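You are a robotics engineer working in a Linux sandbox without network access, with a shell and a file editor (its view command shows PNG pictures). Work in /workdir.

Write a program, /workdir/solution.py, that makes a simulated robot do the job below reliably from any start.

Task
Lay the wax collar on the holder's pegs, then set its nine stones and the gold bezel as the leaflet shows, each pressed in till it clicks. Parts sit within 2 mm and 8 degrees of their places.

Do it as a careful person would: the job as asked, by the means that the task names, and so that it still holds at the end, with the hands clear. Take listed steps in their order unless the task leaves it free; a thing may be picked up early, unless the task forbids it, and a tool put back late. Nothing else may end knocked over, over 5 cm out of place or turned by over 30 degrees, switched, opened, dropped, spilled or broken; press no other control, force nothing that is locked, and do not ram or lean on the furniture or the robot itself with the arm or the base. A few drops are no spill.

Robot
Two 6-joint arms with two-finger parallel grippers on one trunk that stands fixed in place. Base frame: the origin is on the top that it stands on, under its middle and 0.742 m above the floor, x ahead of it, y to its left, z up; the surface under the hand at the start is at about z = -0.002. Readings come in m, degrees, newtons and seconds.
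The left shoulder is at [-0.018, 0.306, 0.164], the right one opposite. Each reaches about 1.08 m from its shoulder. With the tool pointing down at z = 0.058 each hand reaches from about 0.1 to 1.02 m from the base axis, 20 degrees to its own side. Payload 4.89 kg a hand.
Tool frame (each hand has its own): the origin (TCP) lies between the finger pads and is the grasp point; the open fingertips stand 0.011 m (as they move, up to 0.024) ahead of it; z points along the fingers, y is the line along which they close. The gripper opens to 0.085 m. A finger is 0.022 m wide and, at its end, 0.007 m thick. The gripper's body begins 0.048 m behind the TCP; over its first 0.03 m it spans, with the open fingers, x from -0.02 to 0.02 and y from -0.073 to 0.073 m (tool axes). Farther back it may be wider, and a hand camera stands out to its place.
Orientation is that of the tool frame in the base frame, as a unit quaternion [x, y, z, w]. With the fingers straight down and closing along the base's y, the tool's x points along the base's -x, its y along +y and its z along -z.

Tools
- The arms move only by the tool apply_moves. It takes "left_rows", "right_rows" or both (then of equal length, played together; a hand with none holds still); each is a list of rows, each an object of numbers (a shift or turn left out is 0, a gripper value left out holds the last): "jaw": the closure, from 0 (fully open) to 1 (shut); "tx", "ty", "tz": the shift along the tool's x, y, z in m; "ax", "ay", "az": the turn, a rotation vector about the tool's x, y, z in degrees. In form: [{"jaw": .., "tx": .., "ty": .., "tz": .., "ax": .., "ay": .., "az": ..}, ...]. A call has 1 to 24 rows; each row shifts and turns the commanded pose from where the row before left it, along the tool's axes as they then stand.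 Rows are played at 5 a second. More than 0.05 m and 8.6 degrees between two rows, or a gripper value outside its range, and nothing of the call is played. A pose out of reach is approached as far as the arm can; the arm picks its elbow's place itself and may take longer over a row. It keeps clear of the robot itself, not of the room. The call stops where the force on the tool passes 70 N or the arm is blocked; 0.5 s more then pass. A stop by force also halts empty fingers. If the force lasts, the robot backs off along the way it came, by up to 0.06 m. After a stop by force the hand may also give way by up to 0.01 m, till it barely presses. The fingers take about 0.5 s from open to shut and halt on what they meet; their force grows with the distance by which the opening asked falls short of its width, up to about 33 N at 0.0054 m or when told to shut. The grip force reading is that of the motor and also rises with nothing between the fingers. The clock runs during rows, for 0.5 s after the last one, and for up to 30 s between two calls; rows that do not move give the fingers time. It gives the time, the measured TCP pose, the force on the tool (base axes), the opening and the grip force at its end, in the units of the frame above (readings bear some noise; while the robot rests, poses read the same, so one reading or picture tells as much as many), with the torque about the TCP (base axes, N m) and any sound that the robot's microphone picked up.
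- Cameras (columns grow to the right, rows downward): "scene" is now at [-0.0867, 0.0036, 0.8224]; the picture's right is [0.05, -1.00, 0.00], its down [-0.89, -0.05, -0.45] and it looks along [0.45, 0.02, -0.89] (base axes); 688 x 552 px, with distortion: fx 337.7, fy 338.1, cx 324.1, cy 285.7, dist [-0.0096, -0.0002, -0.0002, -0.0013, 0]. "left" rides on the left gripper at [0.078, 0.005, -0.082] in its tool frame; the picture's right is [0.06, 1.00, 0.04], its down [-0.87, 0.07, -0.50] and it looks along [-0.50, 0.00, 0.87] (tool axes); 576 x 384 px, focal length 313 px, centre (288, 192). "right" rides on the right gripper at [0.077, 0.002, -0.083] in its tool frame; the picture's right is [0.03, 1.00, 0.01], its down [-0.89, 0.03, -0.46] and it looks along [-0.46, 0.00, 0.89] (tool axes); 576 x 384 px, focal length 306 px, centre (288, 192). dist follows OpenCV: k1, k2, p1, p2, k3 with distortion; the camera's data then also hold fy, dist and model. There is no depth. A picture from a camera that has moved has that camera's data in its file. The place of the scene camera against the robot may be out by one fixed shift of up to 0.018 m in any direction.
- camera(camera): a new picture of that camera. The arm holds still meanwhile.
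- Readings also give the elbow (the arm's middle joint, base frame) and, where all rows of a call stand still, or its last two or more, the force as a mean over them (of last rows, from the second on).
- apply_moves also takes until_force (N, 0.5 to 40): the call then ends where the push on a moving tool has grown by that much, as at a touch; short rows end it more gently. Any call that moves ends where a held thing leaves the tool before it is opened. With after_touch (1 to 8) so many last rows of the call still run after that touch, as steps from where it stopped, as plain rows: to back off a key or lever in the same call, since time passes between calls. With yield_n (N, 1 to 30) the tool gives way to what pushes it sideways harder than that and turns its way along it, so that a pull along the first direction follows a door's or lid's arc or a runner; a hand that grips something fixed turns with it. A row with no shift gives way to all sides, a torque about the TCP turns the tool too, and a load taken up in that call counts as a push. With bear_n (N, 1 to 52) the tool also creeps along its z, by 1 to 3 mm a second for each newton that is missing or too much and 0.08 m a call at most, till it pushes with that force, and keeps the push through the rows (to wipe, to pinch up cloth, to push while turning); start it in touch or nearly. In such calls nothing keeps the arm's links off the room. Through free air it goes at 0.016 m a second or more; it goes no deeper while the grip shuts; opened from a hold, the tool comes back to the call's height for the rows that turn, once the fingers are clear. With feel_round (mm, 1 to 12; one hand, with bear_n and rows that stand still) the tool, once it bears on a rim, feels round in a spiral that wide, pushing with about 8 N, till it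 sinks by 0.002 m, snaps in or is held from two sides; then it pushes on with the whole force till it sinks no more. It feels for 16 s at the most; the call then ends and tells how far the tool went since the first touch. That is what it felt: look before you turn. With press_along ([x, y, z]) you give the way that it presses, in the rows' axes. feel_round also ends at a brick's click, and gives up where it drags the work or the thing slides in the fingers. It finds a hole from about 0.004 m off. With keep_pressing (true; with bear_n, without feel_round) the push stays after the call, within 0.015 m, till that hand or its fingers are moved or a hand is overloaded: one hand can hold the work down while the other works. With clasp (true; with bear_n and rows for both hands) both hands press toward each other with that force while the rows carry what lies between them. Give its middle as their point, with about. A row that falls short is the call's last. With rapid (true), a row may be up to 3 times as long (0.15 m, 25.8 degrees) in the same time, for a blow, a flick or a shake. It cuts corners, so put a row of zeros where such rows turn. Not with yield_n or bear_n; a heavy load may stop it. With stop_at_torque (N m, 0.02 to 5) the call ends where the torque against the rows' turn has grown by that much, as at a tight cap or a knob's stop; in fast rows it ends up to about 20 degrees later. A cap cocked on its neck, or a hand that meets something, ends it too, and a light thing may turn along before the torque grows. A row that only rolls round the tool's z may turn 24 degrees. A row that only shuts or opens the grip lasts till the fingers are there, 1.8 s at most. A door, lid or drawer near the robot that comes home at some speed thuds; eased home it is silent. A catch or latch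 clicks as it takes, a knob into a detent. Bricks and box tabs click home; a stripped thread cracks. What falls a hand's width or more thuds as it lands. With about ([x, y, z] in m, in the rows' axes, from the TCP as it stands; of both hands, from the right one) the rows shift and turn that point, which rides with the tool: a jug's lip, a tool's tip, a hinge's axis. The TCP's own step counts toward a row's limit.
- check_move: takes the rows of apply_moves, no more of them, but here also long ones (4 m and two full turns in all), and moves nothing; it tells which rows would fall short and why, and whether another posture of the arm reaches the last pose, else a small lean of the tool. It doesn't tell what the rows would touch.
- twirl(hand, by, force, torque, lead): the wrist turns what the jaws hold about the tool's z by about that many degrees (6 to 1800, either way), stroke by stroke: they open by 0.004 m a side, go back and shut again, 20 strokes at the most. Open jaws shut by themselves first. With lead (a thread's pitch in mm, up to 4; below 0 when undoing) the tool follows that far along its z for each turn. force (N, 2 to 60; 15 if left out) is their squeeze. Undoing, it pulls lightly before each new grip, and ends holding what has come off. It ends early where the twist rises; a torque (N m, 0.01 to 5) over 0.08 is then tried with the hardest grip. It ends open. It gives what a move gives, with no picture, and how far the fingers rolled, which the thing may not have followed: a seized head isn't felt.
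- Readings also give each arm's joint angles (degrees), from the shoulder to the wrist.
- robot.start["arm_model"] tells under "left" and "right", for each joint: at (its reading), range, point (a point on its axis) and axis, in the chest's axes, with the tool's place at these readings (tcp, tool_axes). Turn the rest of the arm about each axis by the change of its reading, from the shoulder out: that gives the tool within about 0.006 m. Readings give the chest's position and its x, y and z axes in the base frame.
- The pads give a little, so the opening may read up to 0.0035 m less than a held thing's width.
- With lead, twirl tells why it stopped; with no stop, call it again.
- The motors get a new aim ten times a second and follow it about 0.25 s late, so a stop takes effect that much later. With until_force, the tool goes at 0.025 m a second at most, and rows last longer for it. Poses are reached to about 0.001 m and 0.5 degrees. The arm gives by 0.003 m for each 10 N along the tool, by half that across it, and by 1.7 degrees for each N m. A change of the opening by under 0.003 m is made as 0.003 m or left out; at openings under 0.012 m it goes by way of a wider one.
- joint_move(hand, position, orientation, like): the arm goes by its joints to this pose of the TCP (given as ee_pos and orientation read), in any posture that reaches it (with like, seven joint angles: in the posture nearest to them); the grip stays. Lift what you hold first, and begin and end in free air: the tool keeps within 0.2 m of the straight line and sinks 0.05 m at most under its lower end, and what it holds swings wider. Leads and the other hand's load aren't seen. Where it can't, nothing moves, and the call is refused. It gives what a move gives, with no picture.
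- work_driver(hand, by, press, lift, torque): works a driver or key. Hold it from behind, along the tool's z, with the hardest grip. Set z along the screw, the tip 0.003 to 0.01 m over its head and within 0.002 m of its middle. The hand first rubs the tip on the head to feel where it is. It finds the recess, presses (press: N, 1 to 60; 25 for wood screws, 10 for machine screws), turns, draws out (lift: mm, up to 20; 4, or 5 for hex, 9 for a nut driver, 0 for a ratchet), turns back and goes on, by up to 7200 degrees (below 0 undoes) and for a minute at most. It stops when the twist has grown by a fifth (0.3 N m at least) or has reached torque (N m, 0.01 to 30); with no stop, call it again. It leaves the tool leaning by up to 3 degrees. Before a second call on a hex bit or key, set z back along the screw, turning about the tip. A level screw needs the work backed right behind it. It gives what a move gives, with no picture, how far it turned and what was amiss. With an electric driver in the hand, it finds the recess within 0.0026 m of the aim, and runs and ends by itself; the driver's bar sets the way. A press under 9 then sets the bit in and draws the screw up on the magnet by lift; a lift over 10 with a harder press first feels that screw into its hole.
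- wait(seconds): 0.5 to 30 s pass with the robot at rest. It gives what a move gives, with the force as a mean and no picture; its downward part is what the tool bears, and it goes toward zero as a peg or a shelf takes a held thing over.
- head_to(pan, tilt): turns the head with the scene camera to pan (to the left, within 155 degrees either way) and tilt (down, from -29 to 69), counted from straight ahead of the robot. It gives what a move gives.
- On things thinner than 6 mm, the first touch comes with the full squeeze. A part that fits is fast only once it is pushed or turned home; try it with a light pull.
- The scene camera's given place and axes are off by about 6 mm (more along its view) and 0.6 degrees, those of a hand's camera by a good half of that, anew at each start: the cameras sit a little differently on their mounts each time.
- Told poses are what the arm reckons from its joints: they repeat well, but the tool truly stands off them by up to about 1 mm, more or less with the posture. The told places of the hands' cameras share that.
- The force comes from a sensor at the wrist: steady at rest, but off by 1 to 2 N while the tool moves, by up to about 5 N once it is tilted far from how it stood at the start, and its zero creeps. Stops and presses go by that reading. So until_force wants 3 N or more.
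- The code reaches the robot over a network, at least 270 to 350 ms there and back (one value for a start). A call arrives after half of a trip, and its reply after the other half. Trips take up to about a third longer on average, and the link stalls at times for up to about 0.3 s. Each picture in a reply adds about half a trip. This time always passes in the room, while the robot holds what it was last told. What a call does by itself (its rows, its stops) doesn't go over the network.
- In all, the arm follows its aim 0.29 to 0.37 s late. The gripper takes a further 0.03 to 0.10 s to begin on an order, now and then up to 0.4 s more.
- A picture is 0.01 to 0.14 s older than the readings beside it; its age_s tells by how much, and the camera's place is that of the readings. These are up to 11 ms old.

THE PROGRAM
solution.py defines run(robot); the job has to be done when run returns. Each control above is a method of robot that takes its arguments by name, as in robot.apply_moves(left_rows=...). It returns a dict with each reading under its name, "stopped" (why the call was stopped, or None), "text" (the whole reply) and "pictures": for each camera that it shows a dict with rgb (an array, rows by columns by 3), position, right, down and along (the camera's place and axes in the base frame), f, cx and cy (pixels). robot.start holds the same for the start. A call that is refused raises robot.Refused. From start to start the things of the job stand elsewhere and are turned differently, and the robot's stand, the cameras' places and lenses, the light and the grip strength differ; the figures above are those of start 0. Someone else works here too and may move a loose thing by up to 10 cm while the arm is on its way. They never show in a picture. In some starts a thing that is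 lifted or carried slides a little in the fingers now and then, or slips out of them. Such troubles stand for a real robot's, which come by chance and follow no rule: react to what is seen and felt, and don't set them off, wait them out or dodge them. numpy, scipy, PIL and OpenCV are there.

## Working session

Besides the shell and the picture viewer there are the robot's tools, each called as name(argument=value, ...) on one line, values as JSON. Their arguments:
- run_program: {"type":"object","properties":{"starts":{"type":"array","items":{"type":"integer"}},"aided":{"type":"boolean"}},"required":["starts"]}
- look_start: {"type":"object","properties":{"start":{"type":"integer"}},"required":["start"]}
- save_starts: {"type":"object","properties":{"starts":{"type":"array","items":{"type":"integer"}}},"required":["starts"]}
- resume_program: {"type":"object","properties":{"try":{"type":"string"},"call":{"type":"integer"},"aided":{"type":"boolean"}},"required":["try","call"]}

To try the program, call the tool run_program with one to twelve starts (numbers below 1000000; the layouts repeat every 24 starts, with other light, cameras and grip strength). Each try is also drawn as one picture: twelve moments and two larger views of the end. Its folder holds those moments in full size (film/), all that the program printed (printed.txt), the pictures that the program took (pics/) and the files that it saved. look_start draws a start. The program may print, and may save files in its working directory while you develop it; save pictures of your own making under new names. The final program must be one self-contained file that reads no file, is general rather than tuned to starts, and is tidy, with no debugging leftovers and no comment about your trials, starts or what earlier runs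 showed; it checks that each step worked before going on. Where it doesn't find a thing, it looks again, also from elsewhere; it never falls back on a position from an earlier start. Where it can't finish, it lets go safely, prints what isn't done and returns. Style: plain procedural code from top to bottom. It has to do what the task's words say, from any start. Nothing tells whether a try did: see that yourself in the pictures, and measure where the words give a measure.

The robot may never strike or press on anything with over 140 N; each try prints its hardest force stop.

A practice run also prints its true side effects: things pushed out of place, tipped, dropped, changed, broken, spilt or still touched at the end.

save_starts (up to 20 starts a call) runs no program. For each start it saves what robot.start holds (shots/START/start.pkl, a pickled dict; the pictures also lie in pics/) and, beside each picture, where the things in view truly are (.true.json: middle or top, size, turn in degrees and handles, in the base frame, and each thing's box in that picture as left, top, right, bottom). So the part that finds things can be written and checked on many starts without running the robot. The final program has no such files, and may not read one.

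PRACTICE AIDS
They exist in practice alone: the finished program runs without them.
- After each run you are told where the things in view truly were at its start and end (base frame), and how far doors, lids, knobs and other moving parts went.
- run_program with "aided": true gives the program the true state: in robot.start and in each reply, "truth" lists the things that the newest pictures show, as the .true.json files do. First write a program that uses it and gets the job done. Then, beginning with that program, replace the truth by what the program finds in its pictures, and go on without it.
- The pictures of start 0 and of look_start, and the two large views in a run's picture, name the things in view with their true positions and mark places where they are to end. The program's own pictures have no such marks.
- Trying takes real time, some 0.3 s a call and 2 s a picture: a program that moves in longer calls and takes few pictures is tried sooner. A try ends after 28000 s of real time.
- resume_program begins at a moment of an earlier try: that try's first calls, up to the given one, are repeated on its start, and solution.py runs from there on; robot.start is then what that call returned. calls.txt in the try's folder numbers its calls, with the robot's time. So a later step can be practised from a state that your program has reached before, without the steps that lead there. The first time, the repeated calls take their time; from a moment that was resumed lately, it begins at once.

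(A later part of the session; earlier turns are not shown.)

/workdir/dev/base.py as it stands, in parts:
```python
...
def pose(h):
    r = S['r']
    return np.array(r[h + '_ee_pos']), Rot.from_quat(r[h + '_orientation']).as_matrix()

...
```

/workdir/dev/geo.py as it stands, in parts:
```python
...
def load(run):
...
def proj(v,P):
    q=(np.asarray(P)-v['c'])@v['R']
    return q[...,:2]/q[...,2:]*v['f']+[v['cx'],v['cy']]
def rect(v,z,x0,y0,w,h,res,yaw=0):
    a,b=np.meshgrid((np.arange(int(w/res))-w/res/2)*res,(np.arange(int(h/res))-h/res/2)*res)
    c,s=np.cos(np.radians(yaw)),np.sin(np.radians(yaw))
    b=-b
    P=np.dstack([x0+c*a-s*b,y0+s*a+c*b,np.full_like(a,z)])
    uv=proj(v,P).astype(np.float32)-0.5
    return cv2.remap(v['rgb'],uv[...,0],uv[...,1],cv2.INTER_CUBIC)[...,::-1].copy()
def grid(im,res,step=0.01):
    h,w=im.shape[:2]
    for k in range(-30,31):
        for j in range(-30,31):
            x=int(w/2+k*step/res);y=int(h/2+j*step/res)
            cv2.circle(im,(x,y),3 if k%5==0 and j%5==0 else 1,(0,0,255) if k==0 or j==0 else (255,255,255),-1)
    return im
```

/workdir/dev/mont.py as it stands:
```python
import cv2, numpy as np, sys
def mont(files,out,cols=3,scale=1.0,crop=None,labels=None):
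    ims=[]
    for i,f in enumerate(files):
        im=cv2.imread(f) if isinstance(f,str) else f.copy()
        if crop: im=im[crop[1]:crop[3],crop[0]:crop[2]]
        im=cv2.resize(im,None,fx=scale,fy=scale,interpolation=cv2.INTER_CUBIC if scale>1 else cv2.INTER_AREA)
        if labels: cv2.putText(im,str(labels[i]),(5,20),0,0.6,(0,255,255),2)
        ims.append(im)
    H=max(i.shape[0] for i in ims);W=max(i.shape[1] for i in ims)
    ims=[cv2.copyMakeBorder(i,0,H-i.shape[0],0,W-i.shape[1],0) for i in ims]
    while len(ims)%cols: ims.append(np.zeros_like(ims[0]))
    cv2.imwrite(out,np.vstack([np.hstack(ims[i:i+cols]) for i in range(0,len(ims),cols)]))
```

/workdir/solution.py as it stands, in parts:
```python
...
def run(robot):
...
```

View /workdir/view/a.png

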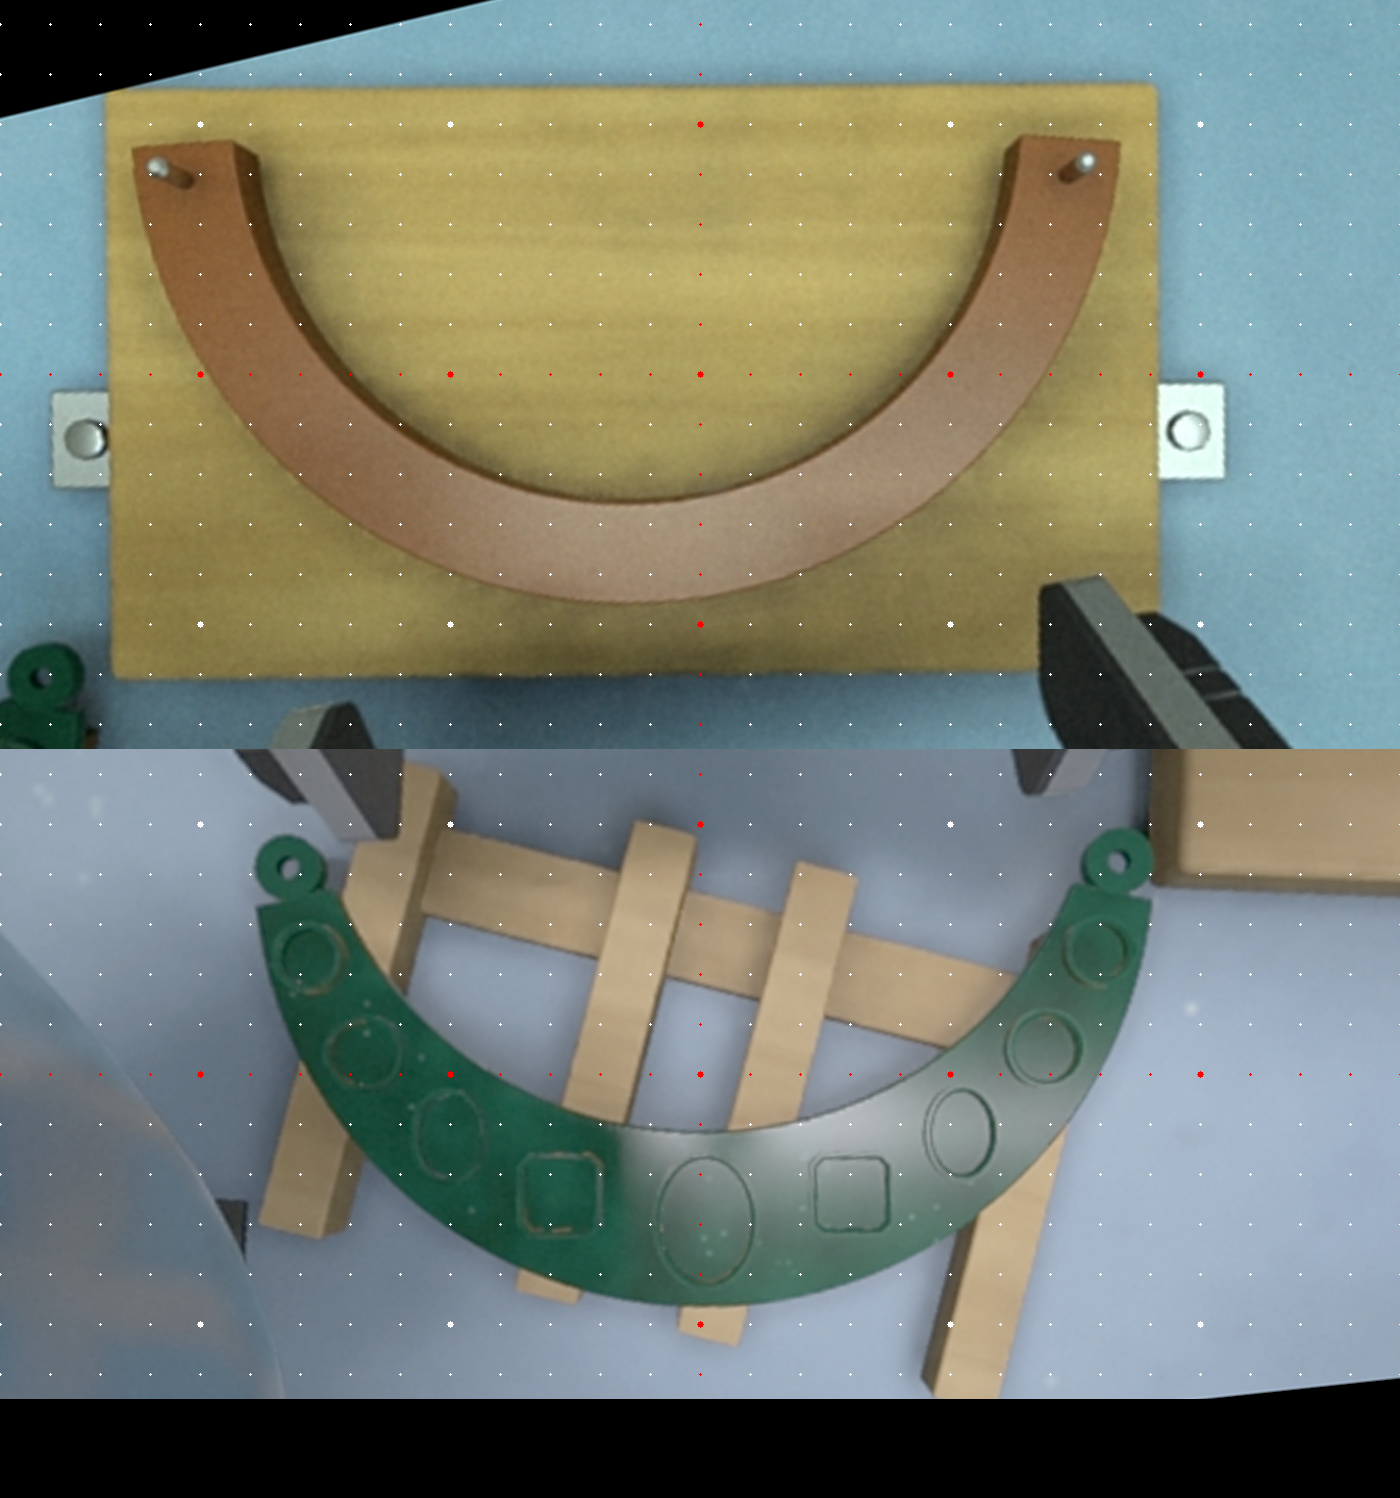

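```bash
cd /workdir/dev && cat > ba.py <<'E'
from geo import *
from scipy.optimize import least_squares
from scipy.ndimage import gaussian_filter1d
def rz(a):
    c,s=np.cos(a),np.sin(a);return np.array([[c,-s,0],[s,c,0],[0,0,1]])
def fixview(v,m):
    w=dict(v);w['c']=v['c']+v['R']@m[:3]*1e-3;w['R']=v['R']@Rot.from_rotvec(np.radians(m[3:6])).as_matrix()
    if len(m)>6: w['f']=v['f']*(1+m[6]/100)
    return w
def sample(img,uv):
    uv=(uv-0.5).astype(np.float32)
    return cv2.remap(img,uv[...,0],uv[...,1],cv2.INTER_LINEAR,borderMode=cv2.BORDER_REPLICATE)
def search(feat,u,n,reach,sig=1.5):
    s=np.arange(-reach-2,reach+2.01,0.5)
    t=np.c_[-n[:,1],n[:,0]]
    prof=sum(sample(feat,u[:,None]+k*t[:,None]+s[None,:,None]*n[:,None]) for k in (-1.5,-.5,.5,1.5))/4
    g=-gaussian_filter1d(prof,sig,axis=1,order=1,mode='nearest')*2
    if g.ndim==3: g=np.linalg.norm(g,axis=2)
    i=np.argmax(g[:,4:-4],1)+4;k=np.arange(len(u))
    a,b,c=g[k,i-1],g[k,i],g[k,i+1]
    ok=(b>=a)&(b>=c)
    d=s[i]+0.25*(a-c)/np.minimum(a-2*b+c,-1e-9)
    return np.where(ok,d,0),np.where(ok,b,0)
def finger_mask(v,grow=0.004):
    m=np.zeros(v['rgb'].shape[:2],np.uint8)
    o=v['op']/2;tip=0.024-0.013*(v['op']/0.085)**2.5
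    for sg in(1,-1):
        for y0,y1,z0,z1,x in((o,o+0.009,-0.03,tip,0.011),(o,o+0.016,-0.05,tip-0.015,0.011),(o,o+0.03,-0.06,tip-0.036,0.014),(o,0.073,-0.07,tip-0.05,0.02)):
            P=np.array([[a,sg*b,c] for a in(-x-grow,x+grow) for b in(y0-grow,y1+grow) for c in(z0,z1+grow)])
            cv2.fillConvexPoly(m,cv2.convexHull(proj(v,P@v['tR'].T+v['tp']).astype(np.int32)),1)
    return m
def sil(xy,nrm,ztop,zbot,cam):
    facing=((cam[:2]-xy)*nrm).sum(1)>0
    return np.c_[xy,np.where(facing,zbot,ztop)]
def line(a,b,n):
    a,b=np.array(a,float),np.array(b,float);t=(np.arange(n)+.5)/n*.9+.05
    d=(b-a)/np.linalg.norm(b-a)
    return a+t[:,None]*(b-a),np.tile([d[1],-d[0]],(n,1))
def holder(sh):
    ri,ro,an,hb,w,y0,y1,th=sh
    an=np.radians(an);ph=np.linspace(-an*.98,an*.98,50);e=np.c_[np.sin(ph),-np.cos(ph)]
    E=lambda a:np.array([np.sin(a),-np.cos(a)])
    parts=[(ro*e,e),(ri*e,-e),line(ro*E(an),ri*E(an),4),line(ri*E(-an),ro*E(-an),4)]
    bed=[np.vstack([p[k] for p in parts]) for k in(0,1)]
    parts=[line((-w,y0),(w,y0),30),line((w,y0),(w,y1),20),line((w,y1),(-w,y1),30),line((-w,y1),(-w,y0),20)]
    bd=[np.vstack([p[k] for p in parts]) for k in(0,1)]
    n0,n1=len(bed[0]),len(bd[0])
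    return np.vstack([bed[0],bd[0]]),np.vstack([bed[1],bd[1]]),np.r_[np.zeros(n0),np.full(n1,-hb)],np.r_[np.full(n0,-hb),np.full(n1,-hb-th)],np.r_[np.zeros(n0),np.ones(n1)]
def world(P,pose): return (P@rz(np.radians(pose[3])).T+pose[:3])*1e-3
def local(c,pose): return (c*1e3-pose[:3])@rz(np.radians(pose[3]))
def measure(v,model,pose,reach,feats,thr):
    xy,nr,zt,zb,grp=model
    facing=((local(v['c'],pose)[:2]-xy)*nr).sum(1)>0
    P=np.c_[xy,np.where(facing,zb,zt)]
    u=proj(v,world(P,pose));t=proj(v,world(P+.1*np.c_[-nr[:,1],nr[:,0],0*zt],pose))-u
    t/=np.linalg.norm(t,axis=1)[:,None];n=np.c_[-t[:,1],t[:,0]]
    ok=(u[:,0]>5)&(u[:,0]<571)&(u[:,1]>5)&(u[:,1]<379)
    ui=np.clip(u.astype(int),0,[575,383]);ok&=v['mask'][ui[:,1],ui[:,0]]==0
    d=np.zeros(len(u));g=d.copy()
    for k,f in enumerate(feats):
        m=grp==k
        if m.any(): d[m],g[m]=search(f,u[m],n[m],reach)
    ok&=g>thr
    return ok,facing,u+d[:,None]*n,n
if __name__=='__main__':
  out={}
  for run in('005_start0','005_start24','005_start48'):
    V=[v for v in load(run) if v['tag']=='holder']
    for v in V:
        v['mask']=finger_mask(v);im=v['rgb'].astype(np.float32)
        v['feats']=[im[...,0]*.75-im[...,1]+.25*im[...,2],im[...,0]*.5+0*im[...,1]-im[...,2]*.7]
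    x=np.r_[74,93,85,12,110,-110,20,17, 357,15,35,-90,np.zeros(14)]
    for it,reach in enumerate((14,10,6,4,3,2,2)):
        mo=lambda x,v:fixview(v,x[12:19] if v['h']=='left' else x[19:26])
        M=[measure(mo(x,v),holder(x[:8]),x[8:12],reach,v['feats'],1.) for v in V]
        def res(x,split=False):
            xy,nr,zt,zb,_=holder(x[:8]);r=[]
            for v,(ok,fa,e,n) in zip(V,M):
                u=proj(mo(x,v),world(np.c_[xy,np.where(fa,zb,zt)],x[8:12]))
                r.append(((u-e)*n).sum(1)[ok])
            if split: return r
            return np.concatenate(r+[x[12:]/np.tile([3,3,3,.4,.4,.4,1 if it>5 else .0001],2)*.3])
        x=least_squares(res,x,loss='soft_l1',f_scale=.3).x
        if it>=5:
            print(run,x[:12].round(2),'\n  ',x[12:19].round(2),x[19:].round(2),np.median(abs(res(x))).round(3))
        if it==5: out[run]=x.copy()
    x=out[run];xy,nr,zt,zb,_=holder(x[:8])
    for v,(ok,fa,e,n) in zip(V,M):
        f=lambda p:((proj(mo(x,v),world(np.c_[xy,np.where(fa,zb,zt)],x[8:12]+p))-e)*n).sum(1)[ok]
        p=least_squares(f,np.zeros(4),loss='soft_l1',f_scale=.3).x
        if run.endswith('48'): print(v['h'],ok.sum(),p.round(2),np.median(abs(f(p))).round(3))
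  pickle.dump(out,open('ba.pkl','wb'))
E
python3 -c "
import numpy as np; np.set_printoptions(suppress=True,linewidth=200)
import runpy; runpy.run_path('ba.py',run_name='__main__')"
```

```text
005_start0 [  78.99   98.52   85.64   12.18  111.25 -116.3     8.77   14.6   360.02   12.62   26.33  -89.36] 
   [ 2.48 -2.84 -0.46 -0.43  0.12 -0.21 -0.  ] [ 1.19 -0.97 -7.49 -0.5   0.04  0.12 -0.  ] 0.297
005_start0 [  79.46   99.11   85.63   12.2   111.91 -117.      8.82   14.65  360.34   12.7    26.44  -89.35] 
   [ 2.48 -2.66 -0.52 -0.43  0.13 -0.22 -0.62] [ 1.2  -0.8  -7.75 -0.51  0.04  0.12 -0.53] 0.293
005_start24 [  79.09   98.71   85.66   11.96  111.42 -116.49    8.79   14.12  359.98   12.59   26.24  -89.28] 
   [ 1.18 -3.22  0.52 -0.28  0.31  0.19 -0.  ] [ 3.77 -3.   -9.63  0.17 -0.12  0.55 -0.  ] 0.364
005_start24 [  79.92   99.77   85.67   11.92  112.57 -117.69    8.89   14.36  360.53   12.73   26.45  -89.26] 
   [ 1.17 -2.95  0.38 -0.29  0.31  0.18 -1.12] [ 3.79 -2.76 -9.95  0.15 -0.11  0.54 -1.01] 0.358
005_start48 [  79.1    98.84   85.79   11.98  111.6  -116.65    8.87   14.39  359.24   12.54   25.9   -89.45] 
   [-1.61  1.21 -3.12 -0.03 -0.06  0.14 -0.  ] [-0.06  2.27 -0.7  -0.4   0.04  0.24 -0.  ] 0.335
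005_start48 [  79.66   99.54   85.78   11.96  112.35 -117.46    8.9    14.53  359.62   12.63   26.04  -89.43] 
   [-1.61  1.46 -3.48 -0.03 -0.06  0.13 -0.6 ] [-0.03  2.48 -0.75 -0.42  0.03  0.22 -0.74] 0.335
left 181 [ 0.23 -0.23  0.49  0.02] 0.158
left 171 [0.44 0.06 0.32 0.06] 0.17
left 200 [0.01 0.02 0.07 0.05] 0.135
left 197 [ 0.35 -0.08 -0.31  0.04] 0.163
left 196 [0.05 0.11 0.36 0.06] 0.21
left 197 [ 0.34 -0.    0.43  0.18] 0.263
left 193 [ 0.1  -0.21 -0.08  0.05] 0.181
left 191 [ 0.56 -0.01  0.22  0.11] 0.193
left 199 [0.28 0.12 0.02 0.02] 0.152
left 206 [ 0.   -0.06 -0.01  0.08] 0.224
left 185 [0.03 0.03 0.01 0.06] 0.157
left 203 [ 0.39  0.13 -0.16  0.1 ] 0.169
left 167 [0.45 0.07 0.03 0.07] 0.176
left 206 [0.72 0.02 0.25 0.07] 0.195
left 195 [0.58 0.28 0.1  0.06] 0.107
left 200 [ 0.32  0.03  0.3  -0.01] 0.165
right 193 [-0.04 -0.29 -0.04 -0.08] 0.192
right 193 [-0.11 -0.13  0.04 -0.04] 0.192
right 200 [-0.29  0.1  -0.11 -0.05] 0.193
right 199 [ 0.12  0.05 -0.37 -0.05] 0.224
right 195 [-0.12 -0.08 -0.06 -0.06] 0.221
right 203 [-0.08 -0.03 -0.06  0.07] 0.355
right 175 [-0.38 -0.17 -0.07 -0.08] 0.174
right 145 [-0.52 -0.43 -0.36 -0.04] 0.163
right 178 [-0.24 -0.09 -0.14 -0.04] 0.153
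right 202 [-0.09  0.1  -0.28 -0.06] 0.25
right 174 [-0.01  0.31  0.07 -0.04] 0.218
right 194 [-0.27  0.05 -0.14 -0.08] 0.183
right 173 [-0.51  0.01 -0.17  0.02] 0.199
right 206 [-0.18  0.16 -0.06 -0.1 ] 0.282
right 194 [-0.43 -0.18 -0.12 -0.03] 0.147
right 196 [-0.08  0.05  0.08  0.02] 0.19
```

```bash
cd /workdir/dev && cat > ba2.py <<'E'
from ba import *
np.set_printoptions(suppress=True,linewidth=200)
out=pickle.load(open('ba.pkl','rb'))
def projk(v,P,k):
    q=(np.asarray(P)-v['c'])@v['R'];q=q[...,:2]/q[...,2:]
    q=q*(1+k[1]/100*(q**2).sum(-1,keepdims=True))
    return q*v['f']*(1+k[0]/100)+[v['cx']+k[2],v['cy']+k[3]]
for run in out:
  for h in('left','right'):
    x0=out[run]
    V=[fixview(v,x0[12:18] if h=='left' else x0[19:25]) for v in load(run) if v['tag']=='holder' and v['h']==h]
    for v in V:
        v['mask']=finger_mask(v);im=v['rgb'].astype(np.float32)
        v['feats']=[im[...,0]*.75-im[...,1]+.25*im[...,2],im[...,0]*.5+0*im[...,1]-im[...,2]*.7]
    M=[measure(v,holder(x0[:8]),x0[8:12],2,v['feats'],1.) for v in V]
    def res(x,split=False):
        xy,nr,zt,zb,g=holder(x[:8]);r=[];cl=[]
        for i,(v,(ok,fa,e,n)) in enumerate(zip(V,M)):
            u=projk(fixview(v,x[16+6*i:22+6*i]),world(np.c_[xy,np.where(fa,zb,zt)],x0[8:12]),x[8:12])
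            r.append((((u-e)*n).sum(1)+x[12:16][(g*2+fa).astype(int)])[ok]);cl.append((g*2+fa)[ok])
        if split: return np.concatenate(r),np.concatenate(cl)
        return np.concatenate(r+[x[16:]/np.tile([3,3,3,1,1,1],len(V))*.3])
    x=least_squares(res,np.r_[x0[:8],np.zeros(8+6*len(V))],loss='soft_l1',f_scale=.2,max_nfev=15).x
    r,cl=res(x,True)
    print(run,h,x[:8].round(2),'f,k1,cx,cy',x[8:12].round(2),'bias',x[12:16].round(2),[np.median(abs(r[cl==k])).round(3) for k in range(4)])
E
python3 ba2.py
```

```text
005_start0 left [  77.97   98.41   85.99   11.33  111.31 -116.22    9.33   14.04] f,k1,cx,cy [ 0.3  -0.16 -0.24  0.03] bias [-0.13 -1.23 -0.8  -0.55] [np.float64(0.166), np.float64(0.493), np.float64(0.087), np.float64(0.078)]
005_start0 right [  77.     98.05   86.31   11.08  110.8  -115.64    9.8    14.02] f,k1,cx,cy [ 1.19 -0.27  0.13  0.54] bias [-0.88 -1.8  -1.43 -0.8 ] [np.float64(0.11), np.float64(0.472), np.float64(0.094), np.float64(0.1)]
005_start24 left [  77.88   98.97   86.2    11.36  111.86 -116.73    9.71   13.91] f,k1,cx,cy [ 0.38 -0.25  0.16 -0.46] bias [-0.76 -1.86 -1.02 -0.63] [np.float64(0.21), np.float64(0.629), np.float64(0.103), np.float64(0.117)]
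005_start24 right [  77.64   98.37   86.07   11.01  111.27 -116.18    9.55   17.  ] f,k1,cx,cy [ 0.71 -0.56 -0.51  0.95] bias [-0.31 -1.34 -1.06 -2.16] [np.float64(0.131), np.float64(0.499), np.float64(0.087), np.float64(0.087)]
005_start48 left [  77.98   99.08   86.19   11.39  111.83 -116.69    9.55   13.54] f,k1,cx,cy [ 0.3  -0.39 -0.14 -0.08] bias [-0.54 -1.47 -0.72 -0.2 ] [np.float64(0.128), np.float64(0.552), np.float64(0.08), np.float64(0.067)]
005_start48 right [  77.62   98.73   86.32   11.22  111.77 -116.58   10.06   13.66] f,k1,cx,cy [ 0.58 -0.15  0.22  0.04] bias [-0.69 -1.46 -1.45 -0.79] [np.float64(0.17), np.float64(0.454), np.float64(0.092), np.float64(0.069)]
```

```bash
cd /workdir/dev && cat > ba3.py <<'E'
from ba import *
np.set_printoptions(suppress=True,linewidth=200)
out=pickle.load(open('ba.pkl','rb'))
def hpoints(sh,cam):
    xy,nr,zt,zb,g=holder(sh[:8]);rr=sh[8]
    away=((cam[:2]-xy)*nr).sum(1);up=cam[2]-zt
    facing=away>0
    P=np.c_[xy,np.where(facing&(g==1),zb,zt)]
    L=np.hypot(away,up)
    b=g==1
    P[b,:2]+=(nr*(rr*(up/L-1))[:,None])[b];P[b,2]+=(rr*(np.where(facing,1,-1)-away/L))[b]
    use=b|(away/up<0)|(away/up>.2)
    return P,nr,g,use,facing
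def meas(v,P,nr,feats,grp,pose,reach,thr):
    u=proj(v,world(P,pose));t=proj(v,world(P+.1*np.c_[-nr[:,1],nr[:,0],0*grp],pose))-u
    t/=np.linalg.norm(t,axis=1)[:,None];n=np.c_[-t[:,1],t[:,0]]
    ok=(u[:,0]>5)&(u[:,0]<571)&(u[:,1]>5)&(u[:,1]<379)
    ui=np.clip(u.astype(int),0,[575,383]);ok&=v['mask'][ui[:,1],ui[:,0]]==0
    d=np.zeros(len(u));g=d.copy()
    for k,f in enumerate(feats):
        m=grp==k
        if m.any(): d[m],g[m]=search(f,u[m],n[m],reach)
    return ok&(g>thr),u+d[:,None]*n,n
if __name__=='__main__':
 o2={}
 for run in out:
    x=np.r_[out[run][:18],out[run][19:25],1.5]
    V=[v for v in load(run) if v['tag']=='holder']
    for v in V:
        v['mask']=finger_mask(v);im=v['rgb'].astype(np.float32)
        v['feats']=[im,im[...,0]*.5-im[...,2]*.7]
    mo=lambda x,v:fixview(v,x[12:18] if v['h']=='left' else x[18:24])
    x=np.r_[x,np.zeros(4)]
    po=lambda x,v:x[8:12]+(x[25:29] if v['h']=='left' else 0)
    def pts(x,v):
        w=mo(x,v);return (w,)+hpoints(np.r_[x[:8],x[24]],local(w['c'],po(x,v)))
    for it in range(3):
        M=[]
        for v in V:
            w,P,nr,g,use,fa=pts(x,v);ok,e,n=meas(w,P,nr,v['feats'],g,po(x,v),2,1.);M.append((ok&use,e,n,g*2+fa))
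        def res(x):
            r=[]
            for v,(ok,e,n,_) in zip(V,M):
                w,P=pts(x,v)[:2];r.append(((proj(w,world(P,po(x,v)))-e)*n).sum(1)[ok])
            return np.concatenate(r)
        x=least_squares(res,x,loss='soft_l1',f_scale=.3,max_nfev=15).x
    r=res(x);cl=np.concatenate([m[3][m[0]] for m in M])
    print(run,x[:12].round(2),x[24:].round(2),'\n  ',x[12:18].round(2),x[18:24].round(2),[(np.median(abs(r[cl==k])).round(3).item(),np.median(r[cl==k]).round(2).item()) for k in range(4)])
    o2[run]=x;D=[]
    for v,(ok,e,n,_) in zip(V,M):
        w,P=pts(x,v)[:2]
        f=lambda p:((proj(w,world(P,po(x,v)+p))-e)*n).sum(1)[ok]
        p=least_squares(f,np.zeros(4),loss='soft_l1',f_scale=.3).x
        D.append(np.r_[p,np.median(abs(f(p)))])
    print('  per view',np.std(D,0).round(2),np.mean(D,0)[-1].round(2))
 pickle.dump(o2,open('ba3.pkl','wb'))
E
python3 ba3.py
```

```text
005_start0 [  78.26   98.31   86.03   10.42  111.39 -115.95    9.37   17.19  359.71   12.71   25.71  -89.27] [ 3.13 -0.13 -0.29  0.26 -0.19] 
   [ 2.64 -2.49  0.23 -0.33  0.07 -0.12] [ 1.37 -0.44 -6.47 -0.36  0.02  0.01] [(0.36, -0.0), (0.132, -0.05), (0.146, -0.01), (0.184, 0.09)]
  per view [0.14 0.11 0.18 0.04 0.03] 0.13
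005_start24 [  78.43   98.52   85.98   10.19  111.65 -116.3     9.38   17.47  359.31   12.67   25.8   -89.12] [ 3.52  0.78 -0.01  0.27 -0.11] 
   [ 1.26 -2.47  1.3  -0.13  0.31  0.2 ] [ 3.12 -3.24 -9.02  0.15  0.05  0.37] [(0.376, -0.01), (0.153, -0.05), (0.126, -0.01), (0.176, -0.02)]
  per view [0.14 0.12 0.16 0.03 0.03] 0.13
005_start48 [  78.5    98.55   86.1    11.06  111.71 -116.26    9.5    15.62  358.49   12.51   25.55  -89.42] [ 2.15  0.67 -0.03  0.09 -0.01] 
   [-1.26  1.52 -2.28  0.03 -0.14  0.16] [ 0.26  2.12 -0.1  -0.39 -0.01  0.14] [(0.356, -0.0), (0.138, -0.05), (0.132, 0.01), (0.073, -0.03)]
  per view [0.14 0.14 0.13 0.03 0.03] 0.12
```

```bash
cd /workdir/dev && python3 -c "
from ba import *
o=pickle.load(open('ba3.pkl','rb'))
run='005_start48'
T=dict(large=[0.338, -0.301, 0.01],square=[0.449, -0.284, 0.003],white=[0.429, -0.12, 0.003],oval=[0.209, -0.11, 0.003],bezel=[0.564, -0.302, 0.002])
ims=[]
for v in load(run):
    if v['tag'] in T:
        v=fixview(v,o[run][18:24]);u=proj(v,T[v['tag']]);w=90 if v['tag']=='bezel' else 60
        im=cv2.getRectSubPix(v['rgb'],(w,w),tuple(u-.5))[...,::-1]
        im=cv2.resize((255*(im/255.)**.75).astype(np.uint8),(300,300),interpolation=cv2.INTER_CUBIC);cv2.circle(im,(150,150),2,(0,255,0),-1);ims.append(im)
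mont(ims,'../view/a.png',5)
"
```

```text
(no output)
```

View /workdir/view/a.png

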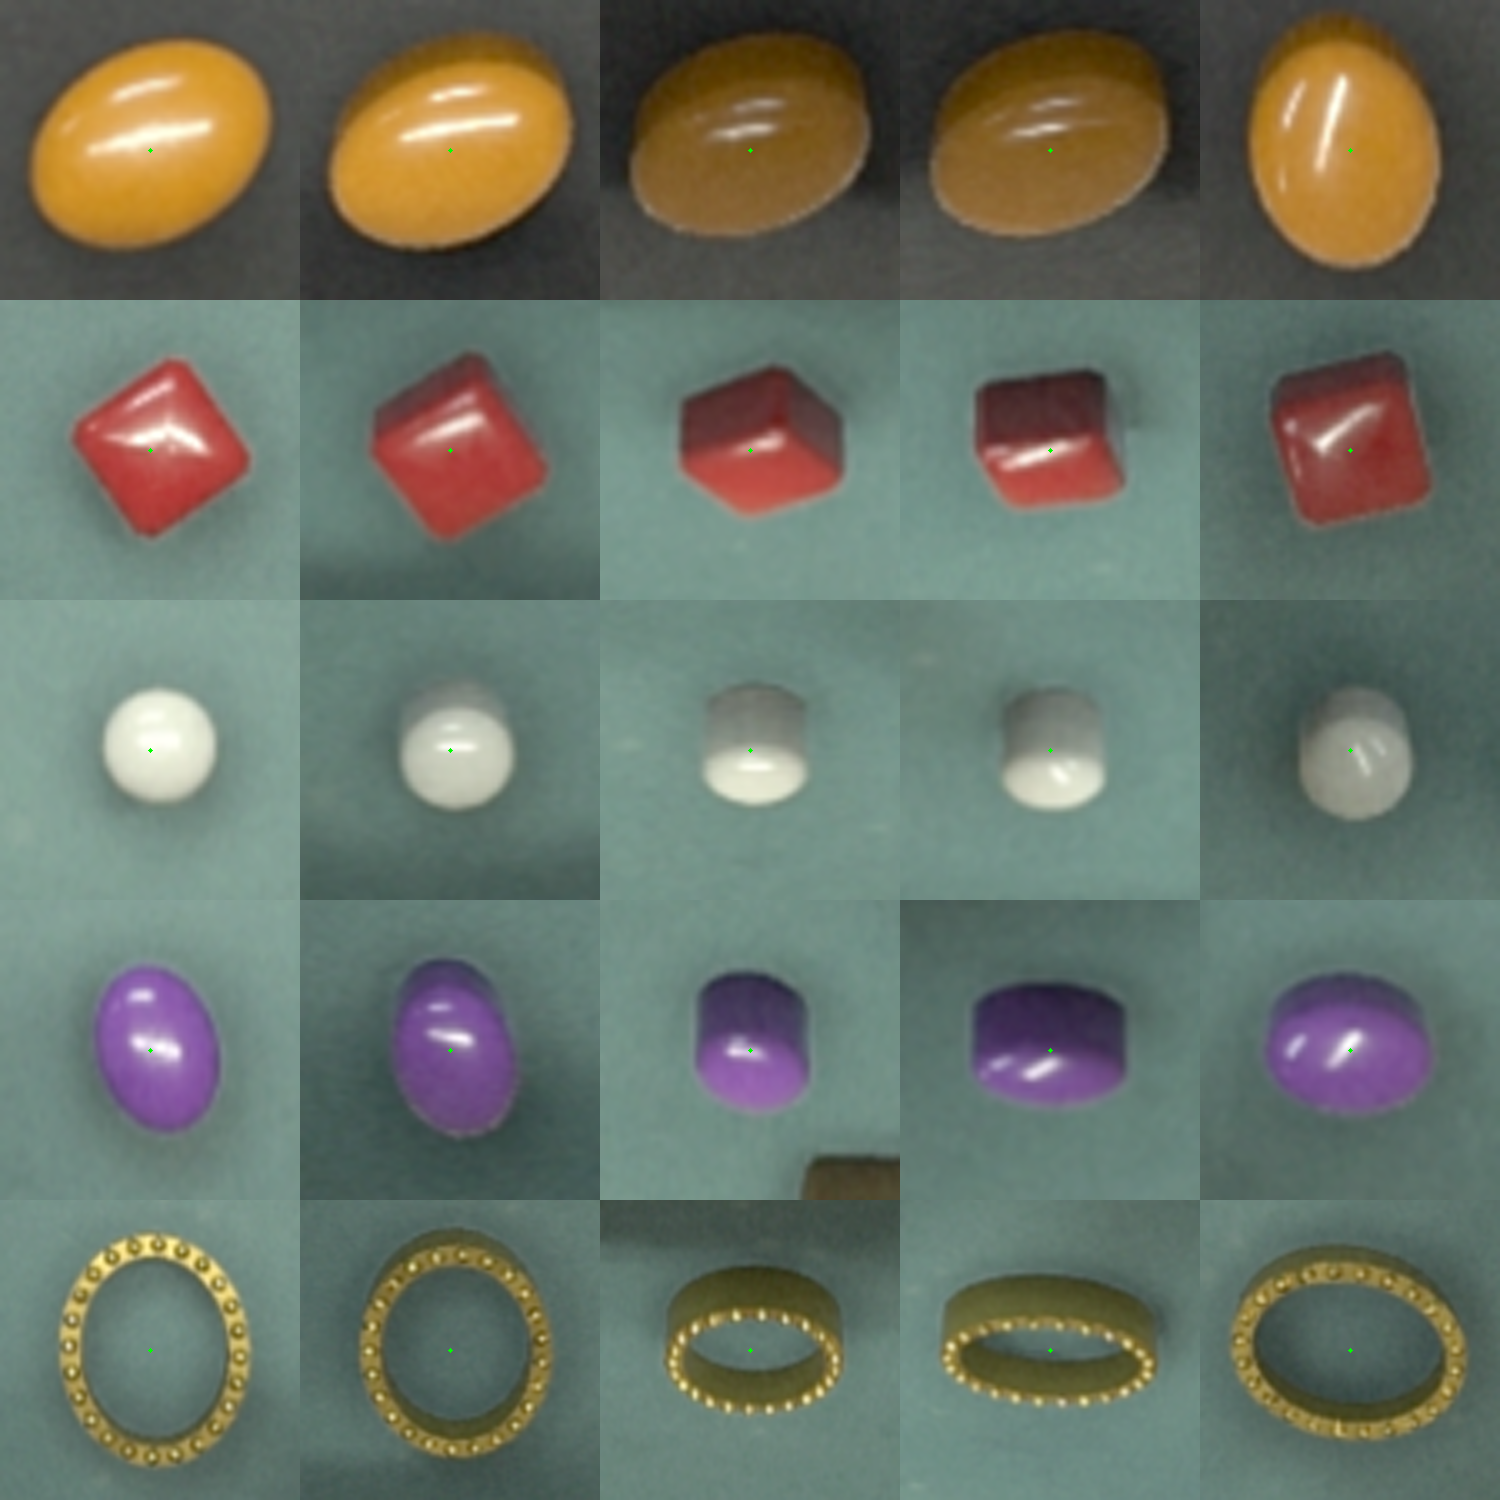

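```bash
cd /workdir/dev && cat > ba4.py <<'E'
from ba3 import *
o=pickle.load(open('ba3.pkl','rb'))
def collar(sh):
    an=np.radians(sh[8]);th,Re,ae,re,rh,ze=sh[9:15]
    t=np.linspace(-.985,.985,70)
    def cur(c,t):
        r=c[0]+c[1]*t**2+c[2]*t**4+c[3]*t**6
        return np.c_[r*np.sin(t*an),-r*np.cos(t*an)]
    parts=[]
    for c,sg in((sh[:4],1),(sh[4:8],-1)):
        p=cur(c,t);d=cur(c,t+1e-4)-p;d/=np.linalg.norm(d,axis=1)[:,None];parts.append((p,sg*np.c_[d[:,1],-d[:,0]]))
    n0=140
    for sg in(1,-1):
        c=Re*np.array([sg*np.sin(np.radians(ae)),-np.cos(np.radians(ae))]);a=np.radians(np.linspace(-115,115,14)+sg*10);e=np.c_[np.sin(a),np.cos(a)]
        parts.append((c+re*e,e))
    xy,nr=[np.vstack([p[k] for p in parts]) for k in(0,1)]
    zt=np.zeros(len(xy));zt[n0:]=ze
    return xy,nr,zt,np.full(len(xy),-th),np.zeros(len(xy))
if __name__=='__main__':
 res_all={};stack=[]
 for run in o:
    V=[fixview(v,o[run][18:24]) for v in load(run) if v['tag']=='collar']
    for v in V:
        v['mask']=finger_mask(v);im=v['rgb'].astype(np.float32)
        v['f0']=(im[...,1]-im[...,0])/(im.sum(2)+20)*200-(im[...,2])/(im.sum(2)+20)*100;v['f1']=im
    x=np.r_[106,-11,0,0,71,9,0,0,73,4.5,88.4,80,7,2.4,0, 252,223,13,-87]
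    for it,reach in enumerate((14,10,6,4,3,2,2)):
        M=[measure(v,collar(x[:15]),x[15:19],reach,[v['f0'] if it<4 else v['f1']],1.5) for v in V]
        def res(x,split=False):
            xy,nr,zt,zb,_=collar(x[:15]);r=[]
            for i,(v,(ok,fa,e,n)) in enumerate(zip(V,M)):
                u=proj(v,world(np.c_[xy,np.where(fa,zb,zt)],x[15:19]+(x[19+4*i:23+4*i] if len(x)>19 else 0)))
                r.append(((u-e)*n).sum(1)[ok])
            return np.concatenate(r+[[(x[0]+x[4])/2-x[10],(x[:8].sum())/2-x[10],x[8]-73],x[19:]/np.tile([.15,.15,.15,.05],len(x[19:])//4)*.5])
        if it==6: x=np.r_[x,np.zeros(4*len(V))]
        x=least_squares(res,x,loss='soft_l1',f_scale=.3,max_nfev=15).x
    print(run,x[:19].round(2),np.median(abs(res(x))).round(3))
    res_all[run]=x
    for i,v in enumerate(V):
        p=x[15:19]+x[19+4*i:23+4*i];c=world(np.array([0,-55,0]),p)
        v2=dict(v,rgb=np.dstack([v['rgb'][...,1],255*(1-v['mask']),v['mask']]).astype(np.uint8))
        stack.append((v2,c,p[3]))
 pickle.dump(res_all,open('ba4.pkl','wb'))
 ims=[]
 for dz in(0,0.0015):
    A=0;W=0
    for v,c,yaw in stack:
        im=rect(v,c[2]+dz,c[0],c[1],0.2,0.11,0.000125,yaw).astype(np.float32)
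        g=np.log(cv2.GaussianBlur(im[...,2],(0,0),1.5)+10);w=cv2.erode((im[...,1]>250).astype(np.float32),np.ones((15,15)))
        g=np.hypot(cv2.Sobel(g,-1,1,0),cv2.Sobel(g,-1,0,1));A=A+g*w;W=W+w
    A=A/np.maximum(W,1)
    ims.append(grid(cv2.cvtColor(np.clip(A*700,0,255).astype(np.uint8),cv2.COLOR_GRAY2BGR),0.000125));np.save(f'stack{dz}.npy',A)
 mont(ims,'../view/a.png',1)
E
python3 ba4.py
```

```text
005_start0 [    107.33     -10.62       1.44      -0.08      70.9       10.76      -1.97       0.34      73.         4.49      89.11      81.14       6.7  -202204.62       0.5      251.9      224.05      13.95
     -86.43] 0.13
005_start24 [  107.24   -10.34     2.51    -0.87    69.88    13.52    -5.51     1.46    73.       1.75    88.61    81.18     6.85 -3607.29     2.25   250.95   223.4     13.16   -86.5 ] 0.154
005_start48 [  107.02   -10.74     1.91    -0.11    69.84    10.58     1.19    -2.23    73.01     2.27    88.47    81.       6.89 13798.86     1.41   250.06   223.39    14.14   -86.67] 0.147
```

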